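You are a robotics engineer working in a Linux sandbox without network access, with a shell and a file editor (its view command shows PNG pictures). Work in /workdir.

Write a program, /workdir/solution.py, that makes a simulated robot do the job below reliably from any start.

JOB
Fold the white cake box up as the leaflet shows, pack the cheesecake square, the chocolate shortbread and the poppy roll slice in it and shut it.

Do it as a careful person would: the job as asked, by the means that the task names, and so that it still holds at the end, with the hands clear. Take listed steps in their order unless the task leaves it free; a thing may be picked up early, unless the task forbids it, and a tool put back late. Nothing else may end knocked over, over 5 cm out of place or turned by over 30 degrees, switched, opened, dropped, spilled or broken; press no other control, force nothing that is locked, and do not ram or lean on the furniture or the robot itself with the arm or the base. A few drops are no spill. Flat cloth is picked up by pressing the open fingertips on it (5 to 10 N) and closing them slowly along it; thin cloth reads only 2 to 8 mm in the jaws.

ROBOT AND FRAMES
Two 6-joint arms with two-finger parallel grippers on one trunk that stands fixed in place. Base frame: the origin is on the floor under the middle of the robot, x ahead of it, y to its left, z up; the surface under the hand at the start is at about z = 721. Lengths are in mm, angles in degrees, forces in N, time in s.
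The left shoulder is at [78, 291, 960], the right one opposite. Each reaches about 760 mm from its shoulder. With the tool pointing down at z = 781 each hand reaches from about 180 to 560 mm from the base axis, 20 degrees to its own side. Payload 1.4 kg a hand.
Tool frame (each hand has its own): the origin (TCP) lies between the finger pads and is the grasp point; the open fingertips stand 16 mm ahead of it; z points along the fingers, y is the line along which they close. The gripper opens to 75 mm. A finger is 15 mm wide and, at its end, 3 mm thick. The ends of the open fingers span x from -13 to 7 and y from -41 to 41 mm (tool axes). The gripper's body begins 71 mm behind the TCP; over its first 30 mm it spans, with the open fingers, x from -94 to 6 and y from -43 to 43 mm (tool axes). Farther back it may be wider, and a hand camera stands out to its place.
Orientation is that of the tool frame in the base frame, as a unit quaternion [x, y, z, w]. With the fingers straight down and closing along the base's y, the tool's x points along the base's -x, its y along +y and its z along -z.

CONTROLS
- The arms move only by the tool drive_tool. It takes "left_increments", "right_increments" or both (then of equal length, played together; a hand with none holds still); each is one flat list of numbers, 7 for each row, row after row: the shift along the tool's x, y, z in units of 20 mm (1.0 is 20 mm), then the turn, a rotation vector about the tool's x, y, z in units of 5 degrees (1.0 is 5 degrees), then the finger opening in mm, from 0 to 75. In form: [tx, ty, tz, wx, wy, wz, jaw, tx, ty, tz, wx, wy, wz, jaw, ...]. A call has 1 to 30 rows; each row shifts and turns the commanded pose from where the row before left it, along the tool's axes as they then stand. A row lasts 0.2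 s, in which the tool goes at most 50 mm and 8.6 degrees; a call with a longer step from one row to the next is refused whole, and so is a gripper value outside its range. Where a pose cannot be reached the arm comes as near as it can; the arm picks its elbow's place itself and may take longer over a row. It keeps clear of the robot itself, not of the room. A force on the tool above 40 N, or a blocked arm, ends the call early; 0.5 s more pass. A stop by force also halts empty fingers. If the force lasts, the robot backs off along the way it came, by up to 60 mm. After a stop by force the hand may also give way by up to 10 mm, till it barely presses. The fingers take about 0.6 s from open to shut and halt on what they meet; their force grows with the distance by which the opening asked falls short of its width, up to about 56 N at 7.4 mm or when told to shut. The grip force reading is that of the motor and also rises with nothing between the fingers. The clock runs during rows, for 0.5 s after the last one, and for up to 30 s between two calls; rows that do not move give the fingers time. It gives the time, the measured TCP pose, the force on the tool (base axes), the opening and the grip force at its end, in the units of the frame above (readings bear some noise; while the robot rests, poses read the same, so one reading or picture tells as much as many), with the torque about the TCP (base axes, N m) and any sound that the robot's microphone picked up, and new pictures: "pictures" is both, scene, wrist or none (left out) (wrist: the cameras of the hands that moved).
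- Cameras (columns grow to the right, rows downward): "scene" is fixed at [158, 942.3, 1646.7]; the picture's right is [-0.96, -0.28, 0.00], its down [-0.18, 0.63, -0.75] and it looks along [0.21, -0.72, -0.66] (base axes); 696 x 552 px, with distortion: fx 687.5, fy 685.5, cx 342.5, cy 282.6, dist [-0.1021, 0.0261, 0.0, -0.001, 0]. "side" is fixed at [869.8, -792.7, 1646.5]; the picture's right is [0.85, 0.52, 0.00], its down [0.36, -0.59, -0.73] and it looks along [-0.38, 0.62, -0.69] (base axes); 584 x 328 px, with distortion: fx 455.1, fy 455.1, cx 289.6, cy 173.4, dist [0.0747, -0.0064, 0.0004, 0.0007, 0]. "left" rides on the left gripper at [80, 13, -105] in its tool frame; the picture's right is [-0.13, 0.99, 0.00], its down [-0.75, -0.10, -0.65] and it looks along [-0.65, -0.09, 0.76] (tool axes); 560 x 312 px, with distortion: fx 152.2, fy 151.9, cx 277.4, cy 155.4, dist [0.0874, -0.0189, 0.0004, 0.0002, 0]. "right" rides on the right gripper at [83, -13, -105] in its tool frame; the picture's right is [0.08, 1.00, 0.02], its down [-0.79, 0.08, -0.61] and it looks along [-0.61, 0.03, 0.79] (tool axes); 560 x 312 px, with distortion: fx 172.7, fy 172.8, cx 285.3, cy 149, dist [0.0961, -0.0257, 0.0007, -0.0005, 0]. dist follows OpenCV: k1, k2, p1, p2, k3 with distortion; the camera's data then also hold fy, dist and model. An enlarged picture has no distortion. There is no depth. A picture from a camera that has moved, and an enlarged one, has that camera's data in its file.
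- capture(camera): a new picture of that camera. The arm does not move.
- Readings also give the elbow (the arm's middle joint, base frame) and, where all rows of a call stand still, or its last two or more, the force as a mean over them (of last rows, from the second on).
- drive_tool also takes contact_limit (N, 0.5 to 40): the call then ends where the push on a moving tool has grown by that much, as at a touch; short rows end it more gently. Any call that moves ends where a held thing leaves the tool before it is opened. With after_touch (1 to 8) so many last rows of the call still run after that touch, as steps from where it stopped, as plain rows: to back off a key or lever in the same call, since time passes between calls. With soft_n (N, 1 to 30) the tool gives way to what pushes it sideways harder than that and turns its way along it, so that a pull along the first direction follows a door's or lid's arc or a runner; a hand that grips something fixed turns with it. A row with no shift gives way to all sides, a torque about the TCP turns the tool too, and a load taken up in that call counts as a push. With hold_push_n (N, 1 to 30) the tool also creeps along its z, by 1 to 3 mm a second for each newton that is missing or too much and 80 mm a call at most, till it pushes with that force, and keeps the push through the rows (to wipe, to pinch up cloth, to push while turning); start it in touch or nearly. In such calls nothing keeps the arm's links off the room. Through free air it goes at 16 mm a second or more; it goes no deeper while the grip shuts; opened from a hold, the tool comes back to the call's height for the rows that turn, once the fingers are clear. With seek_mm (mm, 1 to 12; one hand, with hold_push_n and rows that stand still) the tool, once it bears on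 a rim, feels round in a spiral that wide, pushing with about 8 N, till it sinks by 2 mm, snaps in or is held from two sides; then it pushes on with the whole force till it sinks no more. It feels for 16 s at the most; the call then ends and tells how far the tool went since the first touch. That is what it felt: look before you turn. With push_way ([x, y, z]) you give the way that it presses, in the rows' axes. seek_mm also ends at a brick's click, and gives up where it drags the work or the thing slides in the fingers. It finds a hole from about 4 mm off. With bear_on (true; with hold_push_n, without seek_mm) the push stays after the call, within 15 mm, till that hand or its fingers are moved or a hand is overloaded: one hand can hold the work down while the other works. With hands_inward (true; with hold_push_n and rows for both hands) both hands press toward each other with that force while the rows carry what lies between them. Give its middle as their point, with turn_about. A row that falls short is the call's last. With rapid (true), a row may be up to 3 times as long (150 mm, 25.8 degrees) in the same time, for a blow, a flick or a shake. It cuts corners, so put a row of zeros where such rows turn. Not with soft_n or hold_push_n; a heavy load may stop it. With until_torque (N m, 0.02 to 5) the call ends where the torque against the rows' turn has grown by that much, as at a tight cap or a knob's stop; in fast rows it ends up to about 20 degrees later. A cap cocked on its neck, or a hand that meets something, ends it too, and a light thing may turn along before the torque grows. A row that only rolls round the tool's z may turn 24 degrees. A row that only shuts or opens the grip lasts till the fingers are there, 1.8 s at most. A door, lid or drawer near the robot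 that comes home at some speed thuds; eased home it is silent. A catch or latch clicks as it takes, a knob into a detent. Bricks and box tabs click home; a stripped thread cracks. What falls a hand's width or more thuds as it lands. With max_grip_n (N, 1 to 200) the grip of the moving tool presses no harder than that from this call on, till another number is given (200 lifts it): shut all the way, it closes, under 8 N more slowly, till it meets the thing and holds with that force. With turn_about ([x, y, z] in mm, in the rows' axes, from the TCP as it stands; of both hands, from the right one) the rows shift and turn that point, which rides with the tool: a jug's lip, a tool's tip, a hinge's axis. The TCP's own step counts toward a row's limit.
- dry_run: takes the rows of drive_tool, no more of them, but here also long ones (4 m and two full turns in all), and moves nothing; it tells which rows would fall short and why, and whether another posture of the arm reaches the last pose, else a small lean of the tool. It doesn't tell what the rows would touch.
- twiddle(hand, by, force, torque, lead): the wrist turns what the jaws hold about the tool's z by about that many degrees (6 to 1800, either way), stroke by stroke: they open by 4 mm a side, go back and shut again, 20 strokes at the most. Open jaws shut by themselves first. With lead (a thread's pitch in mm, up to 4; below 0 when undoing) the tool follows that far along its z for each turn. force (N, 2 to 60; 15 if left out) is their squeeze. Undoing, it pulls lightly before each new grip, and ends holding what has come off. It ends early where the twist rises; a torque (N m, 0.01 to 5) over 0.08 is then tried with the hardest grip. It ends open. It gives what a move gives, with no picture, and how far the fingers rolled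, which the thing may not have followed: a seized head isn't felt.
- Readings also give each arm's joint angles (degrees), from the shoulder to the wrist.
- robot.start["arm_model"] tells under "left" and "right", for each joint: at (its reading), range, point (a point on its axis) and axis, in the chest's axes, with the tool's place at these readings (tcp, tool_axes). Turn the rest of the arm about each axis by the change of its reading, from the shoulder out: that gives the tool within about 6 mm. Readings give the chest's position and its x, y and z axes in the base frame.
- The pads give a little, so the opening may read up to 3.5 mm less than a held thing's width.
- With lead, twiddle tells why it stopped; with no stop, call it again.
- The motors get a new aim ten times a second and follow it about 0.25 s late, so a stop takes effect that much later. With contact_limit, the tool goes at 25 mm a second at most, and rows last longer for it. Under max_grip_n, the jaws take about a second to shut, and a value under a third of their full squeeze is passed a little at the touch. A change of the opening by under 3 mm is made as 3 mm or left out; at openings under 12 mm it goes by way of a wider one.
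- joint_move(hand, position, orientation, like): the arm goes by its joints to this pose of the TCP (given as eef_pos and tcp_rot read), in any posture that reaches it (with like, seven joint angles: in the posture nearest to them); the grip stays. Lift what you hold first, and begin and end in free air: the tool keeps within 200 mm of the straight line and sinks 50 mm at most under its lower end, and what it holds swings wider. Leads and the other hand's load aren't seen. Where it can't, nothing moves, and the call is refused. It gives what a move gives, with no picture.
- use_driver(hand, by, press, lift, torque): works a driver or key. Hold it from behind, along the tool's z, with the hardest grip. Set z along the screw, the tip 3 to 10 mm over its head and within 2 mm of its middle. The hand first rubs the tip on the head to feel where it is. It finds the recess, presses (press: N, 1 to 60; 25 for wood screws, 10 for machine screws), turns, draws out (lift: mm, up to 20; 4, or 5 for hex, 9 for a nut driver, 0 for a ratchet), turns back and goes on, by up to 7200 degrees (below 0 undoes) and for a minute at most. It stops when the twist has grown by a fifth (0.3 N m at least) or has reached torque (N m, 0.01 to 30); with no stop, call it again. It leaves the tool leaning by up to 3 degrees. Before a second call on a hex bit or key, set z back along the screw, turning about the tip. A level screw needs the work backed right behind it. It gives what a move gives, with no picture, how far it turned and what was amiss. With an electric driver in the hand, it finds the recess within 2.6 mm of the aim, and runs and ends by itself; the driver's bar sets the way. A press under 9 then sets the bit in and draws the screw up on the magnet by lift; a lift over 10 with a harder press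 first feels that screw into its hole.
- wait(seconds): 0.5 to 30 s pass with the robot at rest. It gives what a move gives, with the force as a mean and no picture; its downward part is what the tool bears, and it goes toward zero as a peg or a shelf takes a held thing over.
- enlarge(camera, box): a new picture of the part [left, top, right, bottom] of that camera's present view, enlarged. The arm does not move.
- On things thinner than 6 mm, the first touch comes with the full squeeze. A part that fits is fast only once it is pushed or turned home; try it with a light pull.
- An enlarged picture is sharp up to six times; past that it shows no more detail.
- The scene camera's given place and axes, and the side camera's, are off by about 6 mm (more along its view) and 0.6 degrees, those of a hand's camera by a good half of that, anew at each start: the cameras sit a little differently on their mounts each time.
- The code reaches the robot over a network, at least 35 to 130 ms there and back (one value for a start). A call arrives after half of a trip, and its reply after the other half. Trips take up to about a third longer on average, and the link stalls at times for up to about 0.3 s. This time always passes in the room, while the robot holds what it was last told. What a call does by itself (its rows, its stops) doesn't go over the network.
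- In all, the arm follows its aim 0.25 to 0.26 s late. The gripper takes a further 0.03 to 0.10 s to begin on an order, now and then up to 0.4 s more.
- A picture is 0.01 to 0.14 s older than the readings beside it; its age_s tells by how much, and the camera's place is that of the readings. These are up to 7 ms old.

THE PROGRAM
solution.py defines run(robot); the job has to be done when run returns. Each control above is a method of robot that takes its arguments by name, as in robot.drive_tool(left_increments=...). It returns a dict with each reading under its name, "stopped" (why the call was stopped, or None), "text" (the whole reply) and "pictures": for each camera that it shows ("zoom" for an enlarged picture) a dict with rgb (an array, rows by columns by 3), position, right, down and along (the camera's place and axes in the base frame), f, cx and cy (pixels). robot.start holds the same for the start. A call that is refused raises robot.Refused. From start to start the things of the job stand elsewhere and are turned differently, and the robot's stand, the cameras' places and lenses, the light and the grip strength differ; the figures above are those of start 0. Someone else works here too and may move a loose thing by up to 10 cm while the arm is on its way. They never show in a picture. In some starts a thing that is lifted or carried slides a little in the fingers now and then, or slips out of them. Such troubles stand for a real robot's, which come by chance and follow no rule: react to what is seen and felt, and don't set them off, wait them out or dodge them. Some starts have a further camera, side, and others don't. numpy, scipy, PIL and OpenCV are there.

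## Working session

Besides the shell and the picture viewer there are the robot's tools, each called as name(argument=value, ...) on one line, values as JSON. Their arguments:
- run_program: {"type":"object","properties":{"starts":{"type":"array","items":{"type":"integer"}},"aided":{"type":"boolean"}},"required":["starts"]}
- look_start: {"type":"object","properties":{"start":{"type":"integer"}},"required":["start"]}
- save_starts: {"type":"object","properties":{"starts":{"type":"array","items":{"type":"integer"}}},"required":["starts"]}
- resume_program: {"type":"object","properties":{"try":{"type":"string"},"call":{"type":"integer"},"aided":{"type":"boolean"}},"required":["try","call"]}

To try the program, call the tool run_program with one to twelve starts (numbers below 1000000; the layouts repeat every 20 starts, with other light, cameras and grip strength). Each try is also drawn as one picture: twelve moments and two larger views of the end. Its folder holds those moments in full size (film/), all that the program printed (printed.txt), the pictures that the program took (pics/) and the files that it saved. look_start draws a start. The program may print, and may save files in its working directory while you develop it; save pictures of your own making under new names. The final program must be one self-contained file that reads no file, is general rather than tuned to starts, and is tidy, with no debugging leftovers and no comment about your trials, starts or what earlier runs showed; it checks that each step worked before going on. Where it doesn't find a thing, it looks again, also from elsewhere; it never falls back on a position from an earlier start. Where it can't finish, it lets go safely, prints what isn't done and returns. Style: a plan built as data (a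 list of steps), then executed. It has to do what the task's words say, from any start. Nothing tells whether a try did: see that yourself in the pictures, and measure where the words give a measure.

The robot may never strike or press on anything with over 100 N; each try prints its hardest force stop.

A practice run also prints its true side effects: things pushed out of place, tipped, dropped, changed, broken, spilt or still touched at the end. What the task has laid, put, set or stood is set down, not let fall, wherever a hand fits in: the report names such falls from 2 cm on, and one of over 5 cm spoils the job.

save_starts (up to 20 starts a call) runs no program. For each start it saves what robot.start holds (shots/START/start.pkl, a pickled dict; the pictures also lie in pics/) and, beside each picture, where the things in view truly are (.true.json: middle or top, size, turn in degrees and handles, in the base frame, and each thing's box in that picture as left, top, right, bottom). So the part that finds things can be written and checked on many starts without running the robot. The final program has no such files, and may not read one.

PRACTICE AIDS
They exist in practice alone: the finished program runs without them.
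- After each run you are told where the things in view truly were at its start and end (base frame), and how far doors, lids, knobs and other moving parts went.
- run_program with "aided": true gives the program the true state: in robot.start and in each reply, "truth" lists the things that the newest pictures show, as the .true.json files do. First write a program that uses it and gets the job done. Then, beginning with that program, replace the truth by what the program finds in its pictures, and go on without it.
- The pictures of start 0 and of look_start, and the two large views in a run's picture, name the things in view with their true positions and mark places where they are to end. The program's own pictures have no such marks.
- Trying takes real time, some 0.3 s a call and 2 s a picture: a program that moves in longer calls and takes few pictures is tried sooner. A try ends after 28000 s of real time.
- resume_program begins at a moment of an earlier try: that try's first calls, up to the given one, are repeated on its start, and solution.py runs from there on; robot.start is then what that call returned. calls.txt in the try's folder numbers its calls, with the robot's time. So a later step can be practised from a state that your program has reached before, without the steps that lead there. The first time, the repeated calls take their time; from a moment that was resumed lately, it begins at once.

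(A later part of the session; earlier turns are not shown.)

run_program(starts=[101,103,104,106,107,115,117,118,119], aided=true)

```text
start 101: the program ran to its end; ended at 1152 s after 722 calls; force stops 0; side effects: none; picture: runs/063_start101/film.png
truly, at the start (base frame, mm): white cake box middle [369.0, -15.0, 712.0], turned -176.0 degrees; cheesecake square middle [559.0, 89.0, 725.0], turned -57.0 degrees; white cake box inside top [369.0, -16.0, 713.0], turned -176.0 degrees; chocolate shortbread middle [583.0, -20.0, 723.0], turned -81.0 degrees; poppy roll slice middle [581.0, -111.0, 723.0], turned -71.0 degrees; white cake box wall top middle [359.0, 129.0, 712.0], turned to -0.0 degrees (shut 90.0, open 0.0); white cake box front wall middle [361.0, 101.0, 712.0], turned to -0.0 degrees (shut 90.0, open 0.0); white cake box inner wall middle [358.0, 157.0, 712.0], turned to -0.0 degrees (shut 90.0, open 0.0); white cake box left front ear middle [473.0, 109.0, 712.0], turned to -0.0 degrees (shut 90.0, open 0.0); white cake box right front ear middle [250.0, 95.0, 712.0], turned to -0.0 degrees (shut 90.0, open 0.0); white cake box back wall middle [376.0, -130.0, 712.0], turned to -0.0 degrees (shut 90.0, open 0.0); white cake box lid middle [383.0, -242.0, 712.0], turned to 0.0 degrees (shut 90.0, open 0.0); white cake box right back ear middle [264.0, -136.0, 712.0], turned to 0.0 degrees (shut 90.0, open 0.0); white cake box left side middle [480.0, -8.0, 712.0], turned to 0.0 degrees (shut 90.0, open 0.0); white cake box right lid wing middle [280.0, -252.0, 712.0], turned to 0.0 degrees (shut 90.0, open 0.0); white cake box right side middle [257.0, -22.0, 712.0], turned to 0.0 degrees (shut 90.0, open 0.0)
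truly, at the end (base frame, mm): white cake box middle [363.0, 149.0, 712.0], turned -180.0 degrees; cheesecake square middle [396.0, 115.0, 725.0], turned -90.0 degrees; chocolate shortbread middle [334.0, 113.0, 723.0], turned -87.0 degrees; poppy roll slice middle [363.0, 182.0, 723.0], turned -13.0 degrees; white cake box right front ear middle [306.0, 236.0, 737.0], turned to 89.6 degrees (shut 90.0, open 0.0); white cake box wall top middle [362.0, 237.0, 764.0], turned to 87.8 degrees (shut 90.0, open 0.0); white cake box lid flap middle [362.0, 230.0, 745.0], turned to 88.4 degrees (shut 90.0, open 0.0); white cake box front wall middle [362.0, 239.0, 738.0], turned to 89.5 degrees (shut 90.0, open 0.0); white cake box inner wall middle [362.0, 234.0, 739.0], turned to 91.4 degrees (shut 90.0, open 0.0); white cake box right lid wing middle [283.0, 147.0, 745.0], turned to 96.9 degrees (shut 90.0, open 0.0); white cake box right side middle [277.0, 148.0, 738.0], turned to 90.8 degrees (shut 90.0, open 0.0); white cake box lid middle [363.0, 143.0, 766.0], turned to 91.3 degrees (shut 90.0, open 0.0); fork middle [337.0, -596.0, 757.0], turned 6.0 degrees; white cake box left lid wing middle [442.0, 148.0, 745.0], turned to 97.4 degrees (shut 90.0, open 0.0); white cake box left side middle [448.0, 150.0, 738.0], turned to 90.6 degrees (shut 90.0, open 0.0); white cake box right back ear middle [305.0, 61.0, 737.0], turned to 89.5 degrees (shut 90.0, open 0.0)
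truly, parts that move: white cake box wall top turns from 90 (shut) to 0 (open) degrees: -0 at the start, -0 to 102 on the way, 87.8 at the end; white cake box front wall turns from 90 (shut) to 0 (open) degrees: -0 at the start, -0 to 90.3 on the way, 89.5 at the end; white cake box inner wall turns from 90 (shut) to 0 (open) degrees: -0 at the start, -0 to 107.4 on the way, 91.4 at the end; white cake box left front ear turns from 90 (shut) to 0 (open) degrees: -0 at the start, -19.2 to 159.9 on the way, 89.6 at the end; white cake box right front ear turns from 90 (shut) to 0 (open) degrees: -0 at the start, -16 to 159.7 on the way, 89.6 at the end; white cake box back wall turns from 90 (shut) to 0 (open) degrees: -0 at the start, -20.4 to 90.5 on the way, 87.7 at the end; white cake box lid turns from 90 (shut) to 0 (open) degrees: 0 at the start, -3 to 91.3 on the way, 91.3 at the end; white cake box right back ear turns from 90 (shut) to 0 (open) degrees: 0 at the start, -16.8 to 157.9 on the way, 89.5 at the end
The box is folded, packed and shut.

start 103: the program ran to its end; ended at 1231 s after 805 calls; force stops 0; side effects: none; picture: runs/063_start103/film.png
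truly, at the start (base frame, mm): white cake box middle [406.0, 162.0, 727.0], turned 155.0 degrees; cheesecake square middle [568.0, 65.0, 739.0], turned -177.0 degrees; white cake box inside top [406.0, 161.0, 728.0], turned 155.0 degrees; chocolate shortbread middle [495.0, -126.0, 739.0], turned -112.0 degrees; poppy roll slice middle [546.0, -44.0, 739.0], turned 101.0 degrees; white cake box left lid wing middle [402.0, -92.0, 727.0], turned to 0.0 degrees (shut 90.0, open 0.0); white cake box right side middle [304.0, 209.0, 727.0], turned to 0.0 degrees (shut 90.0, open 0.0); white cake box lid flap middle [265.0, -143.0, 727.0], turned to 0.0 degrees (shut 90.0, open 0.0); white cake box back wall middle [357.0, 57.0, 727.0], turned to -0.0 degrees (shut 90.0, open 0.0); white cake box lid middle [310.0, -45.0, 727.0], turned to 0.0 degrees (shut 90.0, open 0.0); white cake box right back ear middle [256.0, 104.0, 727.0], turned to 0.0 degrees (shut 90.0, open 0.0); white cake box front wall middle [455.0, 267.0, 727.0], turned to -0.0 degrees (shut 90.0, open 0.0); white cake box right front ear middle [354.0, 314.0, 727.0], turned to -0.0 degrees (shut 90.0, open 0.0); white cake box left side middle [508.0, 114.0, 727.0], turned to 0.0 degrees (shut 90.0, open 0.0); white cake box wall top middle [467.0, 292.0, 727.0], turned to -0.0 degrees (shut 90.0, open 0.0); white cake box left back ear middle [459.0, 10.0, 727.0], turned to 0.0 degrees (shut 90.0, open 0.0)
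truly, at the end (base frame, mm): white cake box middle [364.0, 146.0, 727.0], turned 177.0 degrees; cheesecake square middle [396.0, 109.0, 739.0], turned 177.0 degrees; white cake box inside top [363.0, 145.0, 728.0], turned 177.0 degrees; chocolate shortbread middle [329.0, 108.0, 739.0], turned 178.0 degrees; poppy roll slice middle [365.0, 177.0, 739.0], turned -171.0 degrees; white cake box right front ear middle [312.0, 236.0, 753.0], turned to 89.6 degrees (shut 90.0, open 0.0); white cake box wall top middle [368.0, 233.0, 780.0], turned to 87.7 degrees (shut 90.0, open 0.0); white cake box front wall middle [368.0, 236.0, 754.0], turned to 89.5 degrees (shut 90.0, open 0.0); white cake box lid flap middle [368.0, 227.0, 758.0], turned to 87.7 degrees (shut 90.0, open 0.0); white cake box inner wall middle [368.0, 230.0, 754.0], turned to 91.5 degrees (shut 90.0, open 0.0); fork middle [109.0, -486.0, 773.0], turned -15.0 degrees; white cake box right lid wing middle [284.0, 148.0, 759.0], turned to 97.7 degrees (shut 90.0, open 0.0); white cake box right side middle [278.0, 150.0, 753.0], turned to 90.4 degrees (shut 90.0, open 0.0); white cake box left front ear middle [424.0, 230.0, 753.0], turned to 89.6 degrees (shut 90.0, open 0.0); white cake box lid middle [363.0, 140.0, 780.0], turned to 92.1 degrees (shut 90.0, open 0.0); white cake box left lid wing middle [444.0, 140.0, 759.0], turned to 94.0 degrees (shut 90.0, open 0.0)
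truly, parts that move: white cake box left lid wing turns from 90 (shut) to 0 (open) degrees: 0 at the start, 0 to 161.3 on the way, 94 at the end; white cake box right side turns from 90 (shut) to 0 (open) degrees: 0 at the start, 0 to 152.9 on the way, 90.4 at the end; white cake box lid flap turns from 90 (shut) to 0 (open) degrees: 0 at the start, 0 to 121.5 on the way, 87.7 at the end; white cake box back wall turns from 90 (shut) to 0 (open) degrees: -0 at the start, -3.9 to 90.5 on the way, 87.7 at the end; white cake box lid turns from 90 (shut) to 0 (open) degrees: 0 at the start, -3 to 92.1 on the way, 92.1 at the end; white cake box right back ear turns from 90 (shut) to 0 (open) degrees: 0 at the start, -28 to 158.1 on the way, 89.5 at the end; white cake box front wall turns from 90 (shut) to 0 (open) degrees: -0 at the start, -0 to 90.5 on the way, 89.5 at the end; white cake box right front ear turns from 90 (shut) to 0 (open) degrees: -0 at the start, -27.5 to 160.4 on the way, 89.6 at the end
Trouble on trying to pack the chocolate shortbread: stopped in row 8 (right hand): the held thing left the tool; the commanded pose is now the measured one
The box is folded, packed and shut.

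start 104: the program ran to its end; ended at 718 s after 441 calls; force stops 0; side effects: none; picture: runs/063_start104/film.png
truly, at the start (base frame, mm): white cake box middle [399.0, -67.0, 725.0], turned -179.0 degrees; cheesecake square middle [650.0, 23.0, 735.0], turned 171.0 degrees; white cake box inside top [399.0, -68.0, 726.0], turned -179.0 degrees; chocolate shortbread middle [607.0, -240.0, 736.0], turned 90.0 degrees; poppy roll slice middle [529.0, -297.0, 737.0], turned 88.0 degrees; white cake box right front ear middle [286.0, 48.0, 725.0], turned to -0.0 degrees (shut 90.0, open 0.0); white cake box wall top middle [397.0, 77.0, 725.0], turned to 0.0 degrees (shut 90.0, open 0.0); white cake box front wall middle [398.0, 49.0, 725.0], turned to -0.0 degrees (shut 90.0, open 0.0); white cake box inner wall middle [397.0, 105.0, 725.0], turned to 0.0 degrees (shut 90.0, open 0.0); white cake box right side middle [287.0, -68.0, 725.0], turned to 0.0 degrees (shut 90.0, open 0.0); white cake box right back ear middle [289.0, -183.0, 725.0], turned to 0.0 degrees (shut 90.0, open 0.0); white cake box left front ear middle [509.0, 51.0, 725.0], turned to -0.0 degrees (shut 90.0, open 0.0); white cake box back wall middle [401.0, -183.0, 725.0], turned to 0.0 degrees (shut 90.0, open 0.0); white cake box right lid wing middle [299.0, -300.0, 725.0], turned to 0.0 degrees (shut 90.0, open 0.0); white cake box left side middle [511.0, -65.0, 725.0], turned to -0.0 degrees (shut 90.0, open 0.0); white cake box lid middle [402.0, -295.0, 725.0], turned to 0.0 degrees (shut 90.0, open 0.0)
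truly, at the end (base frame, mm): white cake box middle [382.0, 108.0, 725.0], turned 176.0 degrees; cheesecake square middle [650.0, 23.0, 735.0], turned 171.0 degrees; white cake box inside top [382.0, 107.0, 726.0], turned 176.0 degrees; chocolate shortbread middle [607.0, -240.0, 736.0], turned 90.0 degrees; poppy roll slice middle [487.0, -140.0, 737.0], turned 71.0 degrees; white cake box right front ear middle [331.0, 199.0, 751.0], turned to 89.6 degrees (shut 90.0, open 0.0); white cake box wall top middle [388.0, 195.0, 777.0], turned to 88.9 degrees (shut 90.0, open 0.0); white cake box front wall middle [388.0, 197.0, 751.0], turned to 89.5 degrees (shut 90.0, open 0.0); white cake box inner wall middle [388.0, 192.0, 752.0], turned to 90.3 degrees (shut 90.0, open 0.0); white cake box lid flap middle [359.0, -227.0, 726.0], turned to 1.1 degrees (shut 90.0, open 0.0); white cake box right side middle [296.0, 114.0, 751.0], turned to 89.9 degrees (shut 90.0, open 0.0); white cake box left front ear middle [444.0, 191.0, 751.0], turned to 89.6 degrees (shut 90.0, open 0.0); white cake box right lid wing middle [263.0, -116.0, 725.0], turned to 0.0 degrees (shut 90.0, open 0.0); white cake box lid middle [367.0, -119.0, 725.0], turned to 0.1 degrees (shut 90.0, open 0.0); white cake box left side middle [467.0, 102.0, 751.0], turned to 91.0 degrees (shut 90.0, open 0.0); white cake box right back ear middle [318.0, 26.0, 751.0], turned to 92.4 degrees (shut 90.0, open 0.0)
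truly, parts that move: white cake box right front ear turns from 90 (shut) to 0 (open) degrees: -0 at the start, -21.4 to 159.2 on the way, 89.6 at the end; white cake box wall top turns from 90 (shut) to 0 (open) degrees: 0 at the start, 0 to 101 on the way, 88.9 at the end; white cake box front wall turns from 90 (shut) to 0 (open) degrees: -0 at the start, -0 to 90.1 on the way, 89.5 at the end; white cake box inner wall turns from 90 (shut) to 0 (open) degrees: 0 at the start, 0 to 104.3 on the way, 90.3 at the end; white cake box right side turns from 90 (shut) to 0 (open) degrees: 0 at the start, 0 to 150.1 on the way, 89.9 at the end; white cake box right back ear turns from 90 (shut) to 0 (open) degrees: 0 at the start, -21.9 to 158.5 on the way, 92.4 at the end; white cake box left front ear turns from 90 (shut) to 0 (open) degrees: -0 at the start, -29.2 to 160.1 on the way, 89.6 at the end; white cake box back wall turns from 90 (shut) to 0 (open) degrees: 0 at the start, -7 to 1.5 on the way, -0.2 at the end
Trouble on trying to raise the back wall and the lid: the lid has not come up
Trouble on trying to raise the back wall and the lid: the lid has not come up
Trouble on trying to raise the back wall and the lid: the lid has not come up
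Trouble on trying to raise the back wall and the lid: the lid has not come up
Trouble on trying to raise the back wall and the lid: the lid has not come up
Stopped, since 5 tries to raise the back wall and the lid have failed. Not done: raise the back wall and the lid; prise the far wing off the table; stand the far wing up; crease the far wing square; prise the near wing off the table; stand the near wing up; crease the near wing square; prise the flap off the table; stand the flap up; pack the cheesecake square; pack the chocolate shortbread; pack the poppy roll slice; shut the lid

start 106: the program ran to its end; ended at 1134 s after 714 calls; force stops 0; side effects: none; picture: runs/063_start106/film.png
truly, at the start (base frame, mm): white cake box middle [329.0, -12.0, 727.0], turned -179.0 degrees; cheesecake square middle [522.0, -16.0, 739.0], turned 129.0 degrees; white cake box inside top [329.0, -13.0, 728.0], turned -179.0 degrees; chocolate shortbread middle [519.0, 185.0, 737.0], turned -122.0 degrees; poppy roll slice middle [567.0, -105.0, 739.0], turned -83.0 degrees; white cake box lid middle [335.0, -240.0, 727.0], turned to 0.0 degrees (shut 90.0, open 0.0); white cake box back wall middle [332.0, -128.0, 727.0], turned to -0.0 degrees (shut 90.0, open 0.0); white cake box left lid wing middle [438.0, -241.0, 727.0], turned to 0.0 degrees (shut 90.0, open 0.0); white cake box left back ear middle [444.0, -124.0, 727.0], turned to 0.0 degrees (shut 90.0, open 0.0); white cake box right lid wing middle [232.0, -246.0, 727.0], turned to 0.0 degrees (shut 90.0, open 0.0); white cake box right back ear middle [220.0, -130.0, 727.0], turned to 0.0 degrees (shut 90.0, open 0.0); white cake box lid flap middle [337.0, -348.0, 727.0],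 turned to 0.0 degrees (shut 90.0, open 0.0); white cake box left side middle [441.0, -9.0, 727.0], turned to 0.0 degrees (shut 90.0, open 0.0); white cake box inner wall middle [325.0, 160.0, 727.0], turned to -0.0 degrees (shut 90.0, open 0.0); white cake box wall top middle [326.0, 132.0, 727.0], turned to -0.0 degrees (shut 90.0, open 0.0); white cake box front wall middle [327.0, 104.0, 727.0], turned to -0.0 degrees (shut 90.0, open 0.0)
truly, at the end (base frame, mm): white cake box middle [367.0, 141.0, 727.0], turned -180.0 degrees; chocolate shortbread middle [336.0, 106.0, 739.0], turned -91.0 degrees; poppy roll slice middle [369.0, 175.0, 739.0], turned -7.0 degrees; white cake box wall top middle [366.0, 228.0, 780.0], turned to 88.9 degrees (shut 90.0, open 0.0); white cake box right front ear middle [310.0, 228.0, 753.0], turned to 89.6 degrees (shut 90.0, open 0.0); white cake box lid flap middle [366.0, 222.0, 760.0], turned to 88.3 degrees (shut 90.0, open 0.0); white cake box front wall middle [366.0, 231.0, 754.0], turned to 89.5 degrees (shut 90.0, open 0.0); white cake box inner wall middle [366.0, 225.0, 754.0], turned to 90.3 degrees (shut 90.0, open 0.0); white cake box left front ear middle [422.0, 228.0, 753.0], turned to 89.6 degrees (shut 90.0, open 0.0); white cake box right lid wing middle [287.0, 139.0, 760.0], turned to 96.6 degrees (shut 90.0, open 0.0); white cake box right side middle [281.0, 140.0, 754.0], turned to 90.9 degrees (shut 90.0, open 0.0); white cake box lid middle [367.0, 135.0, 781.0], turned to 91.5 degrees (shut 90.0, open 0.0); fork middle [317.0, -600.0, 773.0], turned 6.0 degrees; white cake box left lid wing middle [446.0, 140.0, 760.0], turned to 97.7 degrees (shut 90.0, open 0.0); white cake box left side middle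 [452.0, 141.0, 754.0], turned to 91.4 degrees (shut 90.0, open 0.0); white cake box right back ear middle [309.0, 54.0, 753.0], turned to 91.3 degrees (shut 90.0, open 0.0)
truly, parts that move: white cake box lid turns from 90 (shut) to 0 (open) degrees: 0 at the start, -3 to 91.5 on the way, 91.5 at the end; white cake box back wall turns from 90 (shut) to 0 (open) degrees: -0 at the start, -7.7 to 90.5 on the way, 87.7 at the end; white cake box left lid wing turns from 90 (shut) to 0 (open) degrees: 0 at the start, 0 to 166.9 on the way, 97.7 at the end; white cake box left back ear turns from 90 (shut) to 0 (open) degrees: 0 at the start, -25.5 to 157.7 on the way, 91.6 at the end; white cake box right lid wing turns from 90 (shut) to 0 (open) degrees: 0 at the start, 0 to 164.8 on the way, 96.6 at the end; white cake box right back ear turns from 90 (shut) to 0 (open) degrees: 0 at the start, -22 to 157.9 on the way, 91.3 at the end; white cake box lid flap turns from 90 (shut) to 0 (open) degrees: 0 at the start, 0 to 121.3 on the way, 88.3 at the end; white cake box left side turns from 90 (shut) to 0 (open) degrees: 0 at the start, 0 to 151.5 on the way, 91.4 at the end
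The box is folded, packed and shut.

start 107: the program ran to its end; ended at 1075 s after 696 calls; force stops 0; side effects: none; picture: runs/063_start107/film.png
truly, at the start (base frame, mm): white cake box middle [356.0, 236.0, 721.0], turned -178.0 degrees; cheesecake square middle [510.0, -99.0, 732.0], turned 75.0 degrees; white cake box inside top [356.0, 235.0, 722.0], turned -178.0 degrees; chocolate shortbread middle [543.0, 100.0, 733.0], turned -89.0 degrees; poppy roll slice middle [534.0, 275.0, 733.0], turned 113.0 degrees; fork middle [260.0, -468.0, 766.0], turned 2.0 degrees; folded daffodil napkin middle [649.0, -442.0, 837.0], turned 67.0 degrees; boiled egg half middle [309.0, -645.0, 777.0], turned -176.0 degrees; soup plate middle [309.0, -663.0, 784.0], turned -107.0 degrees; white cake box right side middle [244.0, 233.0, 721.0], turned to 0.0 degrees (shut 90.0, open 0.0); glass charger plate middle [311.0, -666.0, 771.0], turned -48.0 degrees; white cake box front wall middle [353.0, 352.0, 721.0], turned to -0.0 degrees (shut 90.0, open 0.0); white cake box right front ear middle [241.0, 349.0, 721.0], turned to -0.0 degrees (shut 90.0, open 0.0); white cake box wall top middle [352.0, 380.0, 721.0], turned to -0.0 degrees (shut 90.0, open 0.0); white cake box back wall middle [360.0, 120.0, 721.0], turned to -0.0 degrees (shut 90.0, open 0.0); white cake box right back ear middle [248.0, 118.0, 721.0], turned to 0.0 degrees (shut 90.0, open 0.0)
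truly, at the end (base frame, mm): white cake box middle [380.0, 147.0, 721.0], turned 180.0 degrees; cheesecake square middle [416.0, 111.0, 734.0], turned 91.0 degrees; white cake box inside top [380.0, 145.0, 722.0], turned 180.0 degrees; chocolate shortbread middle [345.0, 111.0, 733.0], turned -90.0 degrees; poppy roll slice middle [380.0, 181.0, 734.0], turned 22.0 degrees; fork middle [260.0, -468.0, 766.0], turned 2.0 degrees; white cake box right front ear middle [323.0, 234.0, 747.0], turned to 89.6 degrees (shut 90.0, open 0.0); white cake box wall top middle [380.0, 234.0, 773.0], turned to 88.4 degrees (shut 90.0, open 0.0); white cake box front wall middle [380.0, 237.0, 747.0], turned to 89.5 degrees (shut 90.0, open 0.0); white cake box lid flap middle [380.0, 228.0, 750.0], turned to 87.2 degrees (shut 90.0, open 0.0); white cake box inner wall middle [380.0, 231.0, 748.0], turned to 90.8 degrees (shut 90.0, open 0.0); white cake box right lid wing middle [300.0, 145.0, 752.0], turned to 96.4 degrees (shut 90.0, open 0.0); white cake box right side middle [294.0, 147.0, 747.0], turned to 90.6 degrees (shut 90.0, open 0.0); white cake box left front ear middle [436.0, 234.0, 747.0], turned to 89.6 degrees (shut 90.0, open 0.0); white cake box lid middle [380.0, 141.0, 773.0], turned to 92.6 degrees (shut 90.0, open 0.0); white cake box left lid wing middle [460.0, 145.0, 752.0], turned to 97.3 degrees (shut 90.0, open 0.0)
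truly, parts that move: white cake box right side turns from 90 (shut) to 0 (open) degrees: 0 at the start, 0 to 148.1 on the way, 90.6 at the end; white cake box front wall turns from 90 (shut) to 0 (open) degrees: -0 at the start, -0 to 90.5 on the way, 89.5 at the end; white cake box right front ear turns from 90 (shut) to 0 (open) degrees: -0 at the start, -15.3 to 159.1 on the way, 89.6 at the end; white cake box wall top turns from 90 (shut) to 0 (open) degrees: -0 at the start, -0 to 102.4 on the way, 88.4 at the end; white cake box back wall turns from 90 (shut) to 0 (open) degrees: -0 at the start, -6.6 to 90.5 on the way, 87.7 at the end; white cake box right back ear turns from 90 (shut) to 0 (open) degrees: 0 at the start, -15.8 to 158.1 on the way, 89.8 at the end; white cake box lid flap turns from 90 (shut) to 0 (open) degrees: 0 at the start, 0 to 119.9 on the way, 87.2 at the end; white cake box left side turns from 90 (shut) to 0 (open) degrees: 0 at the start, 0 to 151.8 on the way, 90.5 at the end
Trouble on trying to pack the cheesecake square: the cheesecake square has moved
The box is folded, packed and shut.

start 115: the program ran to its end; ended at 1169 s after 715 calls; force stops 0; side effects: none; picture: runs/063_start115/film.png
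truly, at the start (base frame, mm): white cake box middle [363.0, 201.0, 714.0], turned -180.0 degrees; cheesecake square middle [538.0, -24.0, 725.0], turned 103.0 degrees; white cake box inside top [363.0, 200.0, 715.0], turned -180.0 degrees; chocolate shortbread middle [562.0, 145.0, 725.0], turned 160.0 degrees; poppy roll slice middle [539.0, 266.0, 725.0], turned 116.0 degrees; white cake box front wall middle [363.0, 316.0, 714.0], turned to -0.0 degrees (shut 90.0, open 0.0); white cake box wall top middle [363.0, 345.0, 714.0], turned to -0.0 degrees (shut 90.0, open 0.0); white cake box inner wall middle [362.0, 373.0, 714.0], turned to -0.0 degrees (shut 90.0, open 0.0); white cake box right front ear middle [251.0, 317.0, 714.0], turned to -0.0 degrees (shut 90.0, open 0.0); white cake box right side middle [251.0, 200.0, 714.0], turned to 0.0 degrees (shut 90.0, open 0.0); white cake box left front ear middle [475.0, 318.0, 714.0], turned to -0.0 degrees (shut 90.0, open 0.0); white cake box left side middle [476.0, 201.0, 714.0], turned to 0.0 degrees (shut 90.0, open 0.0); white cake box right lid wing middle [262.0, -31.0, 714.0], turned to 0.0 degrees (shut 90.0, open 0.0); white cake box back wall middle [364.0, 85.0, 714.0], turned to -0.0 degrees (shut 90.0, open 0.0); white cake box lid middle [365.0, -27.0, 714.0], turned to 0.0 degrees (shut 90.0, open 0.0); white cake box right back ear middle [252.0, 85.0, 714.0], turned to 0.0 degrees (shut 90.0, open 0.0)
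truly, at the end (base frame, mm): white cake box middle [355.0, 134.0, 714.0], turned -179.0 degrees; cheesecake square middle [394.0, 103.0, 727.0], turned -179.0 degrees; white cake box inside top [355.0, 133.0, 715.0], turned -179.0 degrees; chocolate shortbread middle [321.0, 97.0, 725.0], turned -179.0 degrees; poppy roll slice middle [357.0, 168.0, 725.0], turned 44.0 degrees; white cake box wall top middle [353.0, 222.0, 766.0], turned to 87.9 degrees (shut 90.0, open 0.0); white cake box right front ear middle [296.0, 220.0, 740.0], turned to 89.6 degrees (shut 90.0, open 0.0); white cake box front wall middle [353.0, 224.0, 740.0], turned to 89.5 degrees (shut 90.0, open 0.0); white cake box lid flap middle [353.0, 216.0, 745.0], turned to 87.8 degrees (shut 90.0, open 0.0); white cake box inner wall middle [353.0, 219.0, 741.0], turned to 91.3 degrees (shut 90.0, open 0.0); white cake box left front ear middle [409.0, 223.0, 740.0], turned to 89.6 degrees (shut 90.0, open 0.0); white cake box right lid wing middle [276.0, 131.0, 746.0], turned to 98.4 degrees (shut 90.0, open 0.0); white cake box right side middle [269.0, 132.0, 740.0], turned to 90.3 degrees (shut 90.0, open 0.0); white cake box lid middle [355.0, 129.0, 767.0], turned to 92.0 degrees (shut 90.0, open 0.0); fork middle [426.0, -494.0, 759.0], turned 15.0 degrees; white cake box left lid wing middle [435.0, 134.0, 746.0], turned to 96.7 degrees (shut 90.0, open 0.0)
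truly, parts that move: white cake box front wall turns from 90 (shut) to 0 (open) degrees: -0 at the start, -0 to 90.5 on the way, 89.5 at the end; white cake box wall top turns from 90 (shut) to 0 (open) degrees: -0 at the start, -0 to 102.2 on the way, 87.9 at the end; white cake box inner wall turns from 90 (shut) to 0 (open) degrees: -0 at the start, -0 to 104.1 on the way, 91.3 at the end; white cake box right front ear turns from 90 (shut) to 0 (open) degrees: -0 at the start, -19 to 159.7 on the way, 89.6 at the end; white cake box right side turns from 90 (shut) to 0 (open) degrees: 0 at the start, 0 to 146.5 on the way, 90.3 at the end; white cake box left front ear turns from 90 (shut) to 0 (open) degrees: -0 at the start, -26 to 158.8 on the way, 89.6 at the end; white cake box left side turns from 90 (shut) to 0 (open) degrees: 0 at the start, 0 to 151.9 on the way, 90.8 at the end; white cake box right lid wing turns from 90 (shut) to 0 (open) degrees: 0 at the start, 0 to 168 on the way, 98.4 at the end
Trouble on trying to pack the cheesecake square: the cheesecake square has moved
Trouble on trying to pack the cheesecake square: stopped in row 6 (left hand): the held thing left the tool; the commanded pose is now the measured one
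The box is folded, packed and shut.

start 117: the program ran to its end; ended at 1131 s after 752 calls; force stops 1, the hardest at 40 N; side effects: none; picture: runs/063_start117/film.png
truly, at the start (base frame, mm): white cake box middle [394.0, 118.0, 723.0], turned -176.0 degrees; cheesecake square middle [617.0, 192.0, 736.0], turned 112.0 degrees; white cake box inside top [394.0, 117.0, 724.0], turned -176.0 degrees; chocolate shortbread middle [591.0, 285.0, 733.0], turned 96.0 degrees; poppy roll slice middle [621.0, -96.0, 733.0], turned 0.0 degrees; white cake box right front ear middle [274.0, 227.0, 723.0], turned to -0.0 degrees (shut 90.0, open 0.0); white cake box wall top middle [384.0, 262.0, 723.0], turned to -0.0 degrees (shut 90.0, open 0.0); white cake box front wall middle [386.0, 234.0, 723.0], turned to -0.0 degrees (shut 90.0, open 0.0); white cake box inner wall middle [382.0, 290.0, 723.0], turned to -0.0 degrees (shut 90.0, open 0.0); white cake box right back ear middle [290.0, -4.0, 723.0], turned to 0.0 degrees (shut 90.0, open 0.0); white cake box right lid wing middle [307.0, -120.0, 723.0], turned to 0.0 degrees (shut 90.0, open 0.0); white cake box right side middle [282.0, 111.0, 723.0], turned to 0.0 degrees (shut 90.0, open 0.0); white cake box back wall middle [402.0, 3.0, 723.0], turned to -0.0 degrees (shut 90.0, open 0.0); white cake box lid middle [409.0, -109.0, 723.0], turned to 0.0 degrees (shut 90.0, open 0.0); white cake box left front ear middle [497.0, 242.0, 723.0], turned to -0.0 degrees (shut 90.0, open 0.0); white cake box left side middle [505.0, 126.0, 723.0], turned to 0.0 degrees (shut 90.0, open 0.0)
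truly, at the end (base frame, mm): white cake box middle [354.0, 148.0, 723.0], turned -179.0 degrees; cheesecake square middle [390.0, 106.0, 736.0], turned 91.0 degrees; white cake box inside top [354.0, 146.0, 724.0], turned -179.0 degrees; chocolate shortbread middle [323.0, 105.0, 735.0], turned 91.0 degrees; poppy roll slice middle [353.0, 179.0, 735.0], turned 59.0 degrees; white cake box wall top middle [352.0, 235.0, 775.0], turned to 87.5 degrees (shut 90.0, open 0.0); white cake box right front ear middle [296.0, 234.0, 748.0], turned to 89.6 degrees (shut 90.0, open 0.0); white cake box front wall middle [352.0, 237.0, 749.0], turned to 89.5 degrees (shut 90.0, open 0.0); white cake box lid flap middle [352.0, 229.0, 753.0], turned to 87.4 degrees (shut 90.0, open 0.0); white cake box inner wall middle [352.0, 232.0, 750.0], turned to 91.7 degrees (shut 90.0, open 0.0); white cake box left front ear middle [408.0, 236.0, 749.0], turned to 89.6 degrees (shut 90.0, open 0.0); white cake box right lid wing middle [274.0, 144.0, 754.0], turned to 98.2 degrees (shut 90.0, open 0.0); white cake box right side middle [268.0, 145.0, 749.0], turned to 91.1 degrees (shut 90.0, open 0.0); white cake box lid middle [354.0, 142.0, 775.0], turned to 92.4 degrees (shut 90.0, open 0.0); fork middle [379.0, -491.0, 769.0], turned 6.0 degrees; white cake box left lid wing middle [434.0, 148.0, 754.0], turned to 96.8 degrees (shut 90.0, open 0.0)
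truly, parts that move: white cake box right front ear turns from 90 (shut) to 0 (open) degrees: -0 at the start, -23.4 to 158.6 on the way, 89.6 at the end; white cake box wall top turns from 90 (shut) to 0 (open) degrees: -0 at the start, -0 to 101.1 on the way, 87.5 at the end; white cake box front wall turns from 90 (shut) to 0 (open) degrees: -0 at the start, -0 to 90.4 on the way, 89.5 at the end; white cake box inner wall turns from 90 (shut) to 0 (open) degrees: -0 at the start, -0 to 107.8 on the way, 91.7 at the end; white cake box right back ear turns from 90 (shut) to 0 (open) degrees: 0 at the start, -23.8 to 158.8 on the way, 89.5 at the end; white cake box right lid wing turns from 90 (shut) to 0 (open) degrees: 0 at the start, 0 to 167.8 on the way, 98.2 at the end; white cake box right side turns from 90 (shut) to 0 (open) degrees: 0 at the start, 0 to 150.8 on the way, 91.1 at the end; white cake box back wall turns from 90 (shut) to 0 (open) degrees: -0 at the start, -6.2 to 90.5 on the way, 87.7 at the end
Trouble on trying to prise the near side off the table: stopped in row 1 (left hand): the force on the tool passed its limit at 40 N (the readings are from after the stop); the commanded pose is now the measured one
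The box is folded, packed and shut.

start 118: the program ran to its end; ended at 1188 s after 747 calls; force stops 0; side effects: none; picture: runs/063_start118/film.png
truly, at the start (base frame, mm): white cake box middle [264.0, 30.0, 728.0], turned -174.0 degrees; cheesecake square middle [507.0, 130.0, 741.0], turned -83.0 degrees; white cake box inside top [264.0, 29.0, 729.0], turned -174.0 degrees; chocolate shortbread middle [518.0, 38.0, 738.0], turned -92.0 degrees; poppy roll slice middle [504.0, -137.0, 738.0], turned -94.0 degrees; white cake box back wall middle [277.0, -85.0, 728.0], turned to -0.0 degrees (shut 90.0, open 0.0); white cake box left back ear middle [388.0, -72.0, 728.0], turned to 0.0 degrees (shut 90.0, open 0.0); white cake box lid middle [289.0, -196.0, 728.0], turned to 0.0 degrees (shut 90.0, open 0.0); white cake box left lid wing middle [392.0, -188.0, 728.0], turned to 0.0 degrees (shut 90.0, open 0.0); white cake box right back ear middle [166.0, -96.0, 728.0], turned to 0.0 degrees (shut 90.0, open 0.0); white cake box left side middle [375.0, 43.0, 728.0], turned to 0.0 degrees (shut 90.0, open 0.0); white cake box right lid wing middle [187.0, -211.0, 728.0], turned to 0.0 degrees (shut 90.0, open 0.0); white cake box lid flap middle [301.0, -303.0, 728.0], turned to 0.0 degrees (shut 90.0, open 0.0); white cake box wall top middle [248.0, 173.0, 728.0], turned to -0.0 degrees (shut 90.0, open 0.0); white cake box front wall middle [251.0, 145.0, 728.0], turned to -0.0 degrees (shut 90.0, open 0.0); white cake box inner wall middle [245.0, 201.0, 728.0], turned to -0.0 degrees (shut 90.0, open 0.0)
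truly, at the end (base frame, mm): white cake box middle [349.0, 149.0, 728.0], turned -176.0 degrees; chocolate shortbread middle [319.0, 110.0, 738.0], turned -86.0 degrees; poppy roll slice middle [344.0, 181.0, 740.0], turned -29.0 degrees; white cake box wall top middle [343.0, 236.0, 780.0], turned to 87.1 degrees (shut 90.0, open 0.0); white cake box lid flap middle [343.0, 230.0, 763.0], turned to 89.1 degrees (shut 90.0, open 0.0); white cake box front wall middle [343.0, 239.0, 754.0], turned to 89.5 degrees (shut 90.0, open 0.0); white cake box inner wall middle [343.0, 233.0, 755.0], turned to 92.1 degrees (shut 90.0, open 0.0); white cake box left front ear middle [399.0, 240.0, 753.0], turned to 89.6 degrees (shut 90.0, open 0.0); fork middle [282.0, -540.0, 774.0], turned 7.0 degrees; white cake box right lid wing middle [270.0, 142.0, 762.0], turned to 98.6 degrees (shut 90.0, open 0.0); white cake box lid middle [349.0, 143.0, 783.0], turned to 90.5 degrees (shut 90.0, open 0.0); white cake box right side middle [263.0, 143.0, 754.0], turned to 90.8 degrees (shut 90.0, open 0.0); white cake box left lid wing middle [429.0, 153.0, 762.0], turned to 96.5 degrees (shut 90.0, open 0.0); white cake box left side middle [434.0, 155.0, 754.0], turned to 91.4 degrees (shut 90.0, open 0.0); white cake box right back ear middle [297.0, 59.0, 753.0], turned to 92.2 degrees (shut 90.0, open 0.0); white cake box back wall middle [355.0, 58.0, 754.0], turned to 87.7 degrees (shut 90.0, open 0.0)
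truly, parts that move: white cake box back wall turns from 90 (shut) to 0 (open) degrees: -0 at the start, -6.4 to 90.5 on the way, 87.7 at the end; white cake box left back ear turns from 90 (shut) to 0 (open) degrees: 0 at the start, -22.4 to 159.3 on the way, 92.5 at the end; white cake box lid turns from 90 (shut) to 0 (open) degrees: 0 at the start, -3 to 90.5 on the way, 90.5 at the end; white cake box left lid wing turns from 90 (shut) to 0 (open) degrees: 0 at the start, 0 to 164.8 on the way, 96.5 at the end; white cake box right back ear turns from 90 (shut) to 0 (open) degrees: 0 at the start, -26.5 to 159.2 on the way, 92.2 at the end; white cake box left side turns from 90 (shut) to 0 (open) degrees: 0 at the start, 0 to 150.3 on the way, 91.4 at the end; white cake box right lid wing turns from 90 (shut) to 0 (open) degrees: 0 at the start, 0 to 167.9 on the way, 98.6 at the end; white cake box lid flap turns from 90 (shut) to 0 (open) degrees: 0 at the start, 0 to 121.5 on the way, 89.1 at the end
The box is folded, packed and shut.

start 119: the program ran to its end; ended at 1177 s after 767 calls; force stops 1, the hardest at 41 N; side effects: none; picture: runs/063_start119/film.png
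truly, at the start (base frame, mm): white cake box middle [411.0, 53.0, 728.0], turned -178.0 degrees; cheesecake square middle [595.0, 160.0, 739.0], turned -83.0 degrees; white cake box inside top [411.0, 52.0, 729.0], turned -178.0 degrees; chocolate shortbread middle [609.0, -47.0, 739.0], turned -102.0 degrees; poppy roll slice middle [599.0, -126.0, 740.0], turned -172.0 degrees; white cake box right lid wing middle [314.0, -181.0, 728.0], turned to 0.0 degrees (shut 90.0, open 0.0); white cake box right back ear middle [302.0, -65.0, 728.0], turned to 0.0 degrees (shut 90.0, open 0.0); white cake box lid middle [417.0, -174.0, 728.0], turned to 0.0 degrees (shut 90.0, open 0.0); white cake box back wall middle [414.0, -62.0, 728.0], turned to -0.0 degrees (shut 90.0, open 0.0); white cake box right front ear middle [295.0, 167.0, 728.0], turned to -0.0 degrees (shut 90.0, open 0.0); white cake box right side middle [299.0, 50.0, 728.0], turned to 0.0 degrees (shut 90.0, open 0.0); white cake box front wall middle [407.0, 169.0, 728.0], turned to -0.0 degrees (shut 90.0, open 0.0); white cake box wall top middle [406.0, 197.0, 728.0], turned to -0.0 degrees (shut 90.0, open 0.0); white cake box inner wall middle [406.0, 225.0, 728.0], turned to -0.0 degrees (shut 90.0, open 0.0); white cake box lid flap middle [421.0, -282.0, 728.0], turned to 0.0 degrees (shut 90.0, open 0.0); white cake box left lid wing middle [521.0, -175.0, 728.0], turned to 0.0 degrees (shut 90.0, open 0.0)
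truly, at the end (base frame, mm): white cake box middle [359.0, 136.0, 728.0], turned -178.0 degrees; cheesecake square middle [400.0, 103.0, 740.0], turned -88.0 degrees; white cake box inside top [359.0, 135.0, 729.0], turned -178.0 degrees; chocolate shortbread middle [324.0, 94.0, 739.0], turned -87.0 degrees; poppy roll slice middle [358.0, 163.0, 740.0], turned -100.0 degrees; white cake box wall top middle [356.0, 224.0, 780.0], turned to 87.7 degrees (shut 90.0, open 0.0); white cake box right front ear middle [300.0, 222.0, 754.0], turned to 89.6 degrees (shut 90.0, open 0.0); white cake box front wall middle [356.0, 226.0, 754.0], turned to 89.5 degrees (shut 90.0, open 0.0); white cake box lid flap middle [357.0, 218.0, 759.0], turned to 87.8 degrees (shut 90.0, open 0.0); white cake box inner wall middle [356.0, 221.0, 755.0], turned to 91.5 degrees (shut 90.0, open 0.0); white cake box left front ear middle [413.0, 226.0, 753.0], turned to 89.6 degrees (shut 90.0, open 0.0); white cake box right lid wing middle [279.0, 132.0, 760.0], turned to 97.2 degrees (shut 90.0, open 0.0); white cake box right side middle [273.0, 134.0, 754.0], turned to 90.6 degrees (shut 90.0, open 0.0); white cake box lid middle [359.0, 131.0, 781.0], turned to 92.0 degrees (shut 90.0, open 0.0); fork middle [296.0, -575.0, 773.0], turned 0.0 degrees; white cake box left lid wing middle [439.0, 137.0, 760.0], turned to 97.1 degrees (shut 90.0, open 0.0)
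truly, parts that move: white cake box right lid wing turns from 90 (shut) to 0 (open) degrees: 0 at the start, 0 to 166.4 on the way, 97.2 at the end; white cake box right back ear turns from 90 (shut) to 0 (open) degrees: 0 at the start, -19.5 to 158.3 on the way, 89.5 at the end; white cake box lid turns from 90 (shut) to 0 (open) degrees: 0 at the start, -3 to 92 on the way, 92 at the end; white cake box back wall turns from 90 (shut) to 0 (open) degrees: -0 at the start, -6 to 90.5 on the way, 87.7 at the end; white cake box right front ear turns from 90 (shut) to 0 (open) degrees: -0 at the start, -19.2 to 159.4 on the way, 89.6 at the end; white cake box right side turns from 90 (shut) to 0 (open) degrees: 0 at the start, 0 to 147.8 on the way, 90.6 at the end; white cake box front wall turns from 90 (shut) to 0 (open) degrees: -0 at the start, -0 to 90.5 on the way, 89.5 at the end; white cake box wall top turns from 90 (shut) to 0 (open) degrees: -0 at the start, -0 to 102 on the way, 87.7 at the end
Trouble on trying to prise the near side off the table: stopped in row 1 (left hand): the force on the tool passed its limit at 41 N (the readings are from after the stop); the commanded pose is now the measured one
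The box is folded, packed and shut.
```

```bash
cd /workdir && ./lg 063_start104 150 | cut -c1-330
```

```text
063_start104 #161 box[409,-61,725]y3t0 sF=89 sN=32 |
#161 stand near side up [(R (0.75 -1 20))] #175 box[410,-59,725]y2t0 sN=69 |
#175 crease near side square [(R (0.55 -1 24))] #188 box[416,-55,725]y1t0 sN=88 feN=-5 beN=-5 |
#188 turn far front ear in move 7.4 [370. 128. 0.] #202 box[383,118,725]y-1t0 |[-2.1 -1.5 -0.1] [(L (19 186 -1 0)) (R ((0 -115) 240 -45))] #223 box[384,118,725]y-2t0 sF=90 feF=94 |
#223 turn near front ear in [(L (16 12 -1 2)) (R ((0 -115) 180 -15))] #242 box[384,119,725]y-1t0 feN=93 |
#242 roll front wall over ears [(L (180 0)) (R (near side -15 0.8 1))] #247 |[-2.7 1.8 -0.3] #277 box[381,116,725]y-2t0 sF=89 sN=92 feF=90 feN=90 fw=90 wt=91 iw=88 |
#277 turn far back ear in merit 10.9 [(L (14 174 1 4)) (R ((0 -290) 240 -45))] #282 fl=1 | #296 box[382,115,725]y-2t0 sF=91 beF=92 |[-2.2 0.2 0.5]
#296 turn near back ear in [(L (14 0 1 4)) (R ((0 -290) 260 -45))] #315 box[377,115,726]y-1t0 sN=91 beN=93 bw=-1 lid=1 |
#315 raise back wall and lid merit 11.3 [(R (180 -15)) (L (front wall -15 0.55 1))] #320 bw=0 | #331 box[378,118,725]y-1t0 iw=89 lid=0 | PRINT Trouble on trying to raise back wall and lid: lid has not come up #337 wt=90 |
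#337 raise back wall and lid merit 11.3 [(R (180 -30)) (L (front wall -15 0 1))] #353 box[379,121,725]y-1t0 wt=91 iw=90 | PRINT Trouble on trying to raise back wall and lid: lid has not come up #359 wt=90 iw=89 |
#359 raise back wall and lid merit 10 [(R (180 -15)) (L (front wall -42 0 1))] #375 box[380,123,725]y-2t0 beN=92 wt=91 iw=90 | PRINT Trouble on trying to raise back wall and lid: lid has not come up #381 wt=90 |
#381 raise back wall and lid merit 10 [(R (180 -30)) (L (front wall -15 -0.55 1))] #397 box[380,125,726]y-2t0 bw=-1 wF=-1 |[-2.1 1.2 0.6] PRINT Trouble on trying to raise back wall and lid: lid has not come up #403 wt=89 |
#403 raise back wall and lid move 8 [374. 108. -3.] #417 box[382,105,725]y-4t0 sN=90 bw=0 | merit 10.6 [(R (180 0)) (L (front wall 0 0 1))] #433 box[382,108,725]y-4t0 beF=91 wt=90 iw=91 wF=0 | PRINT Trouble on trying to raise back wall and lid: lid has not come up #439 wt=89 iw=90 | PRINT Stopped since 5 tries to raise back wall
END 441 box[382,108,725]y-4t0 sF=91 sN=90 feF=90 feN=90 beF=91 beN=92 fw=90 wt=89 iw=90 fl=1 t717
```

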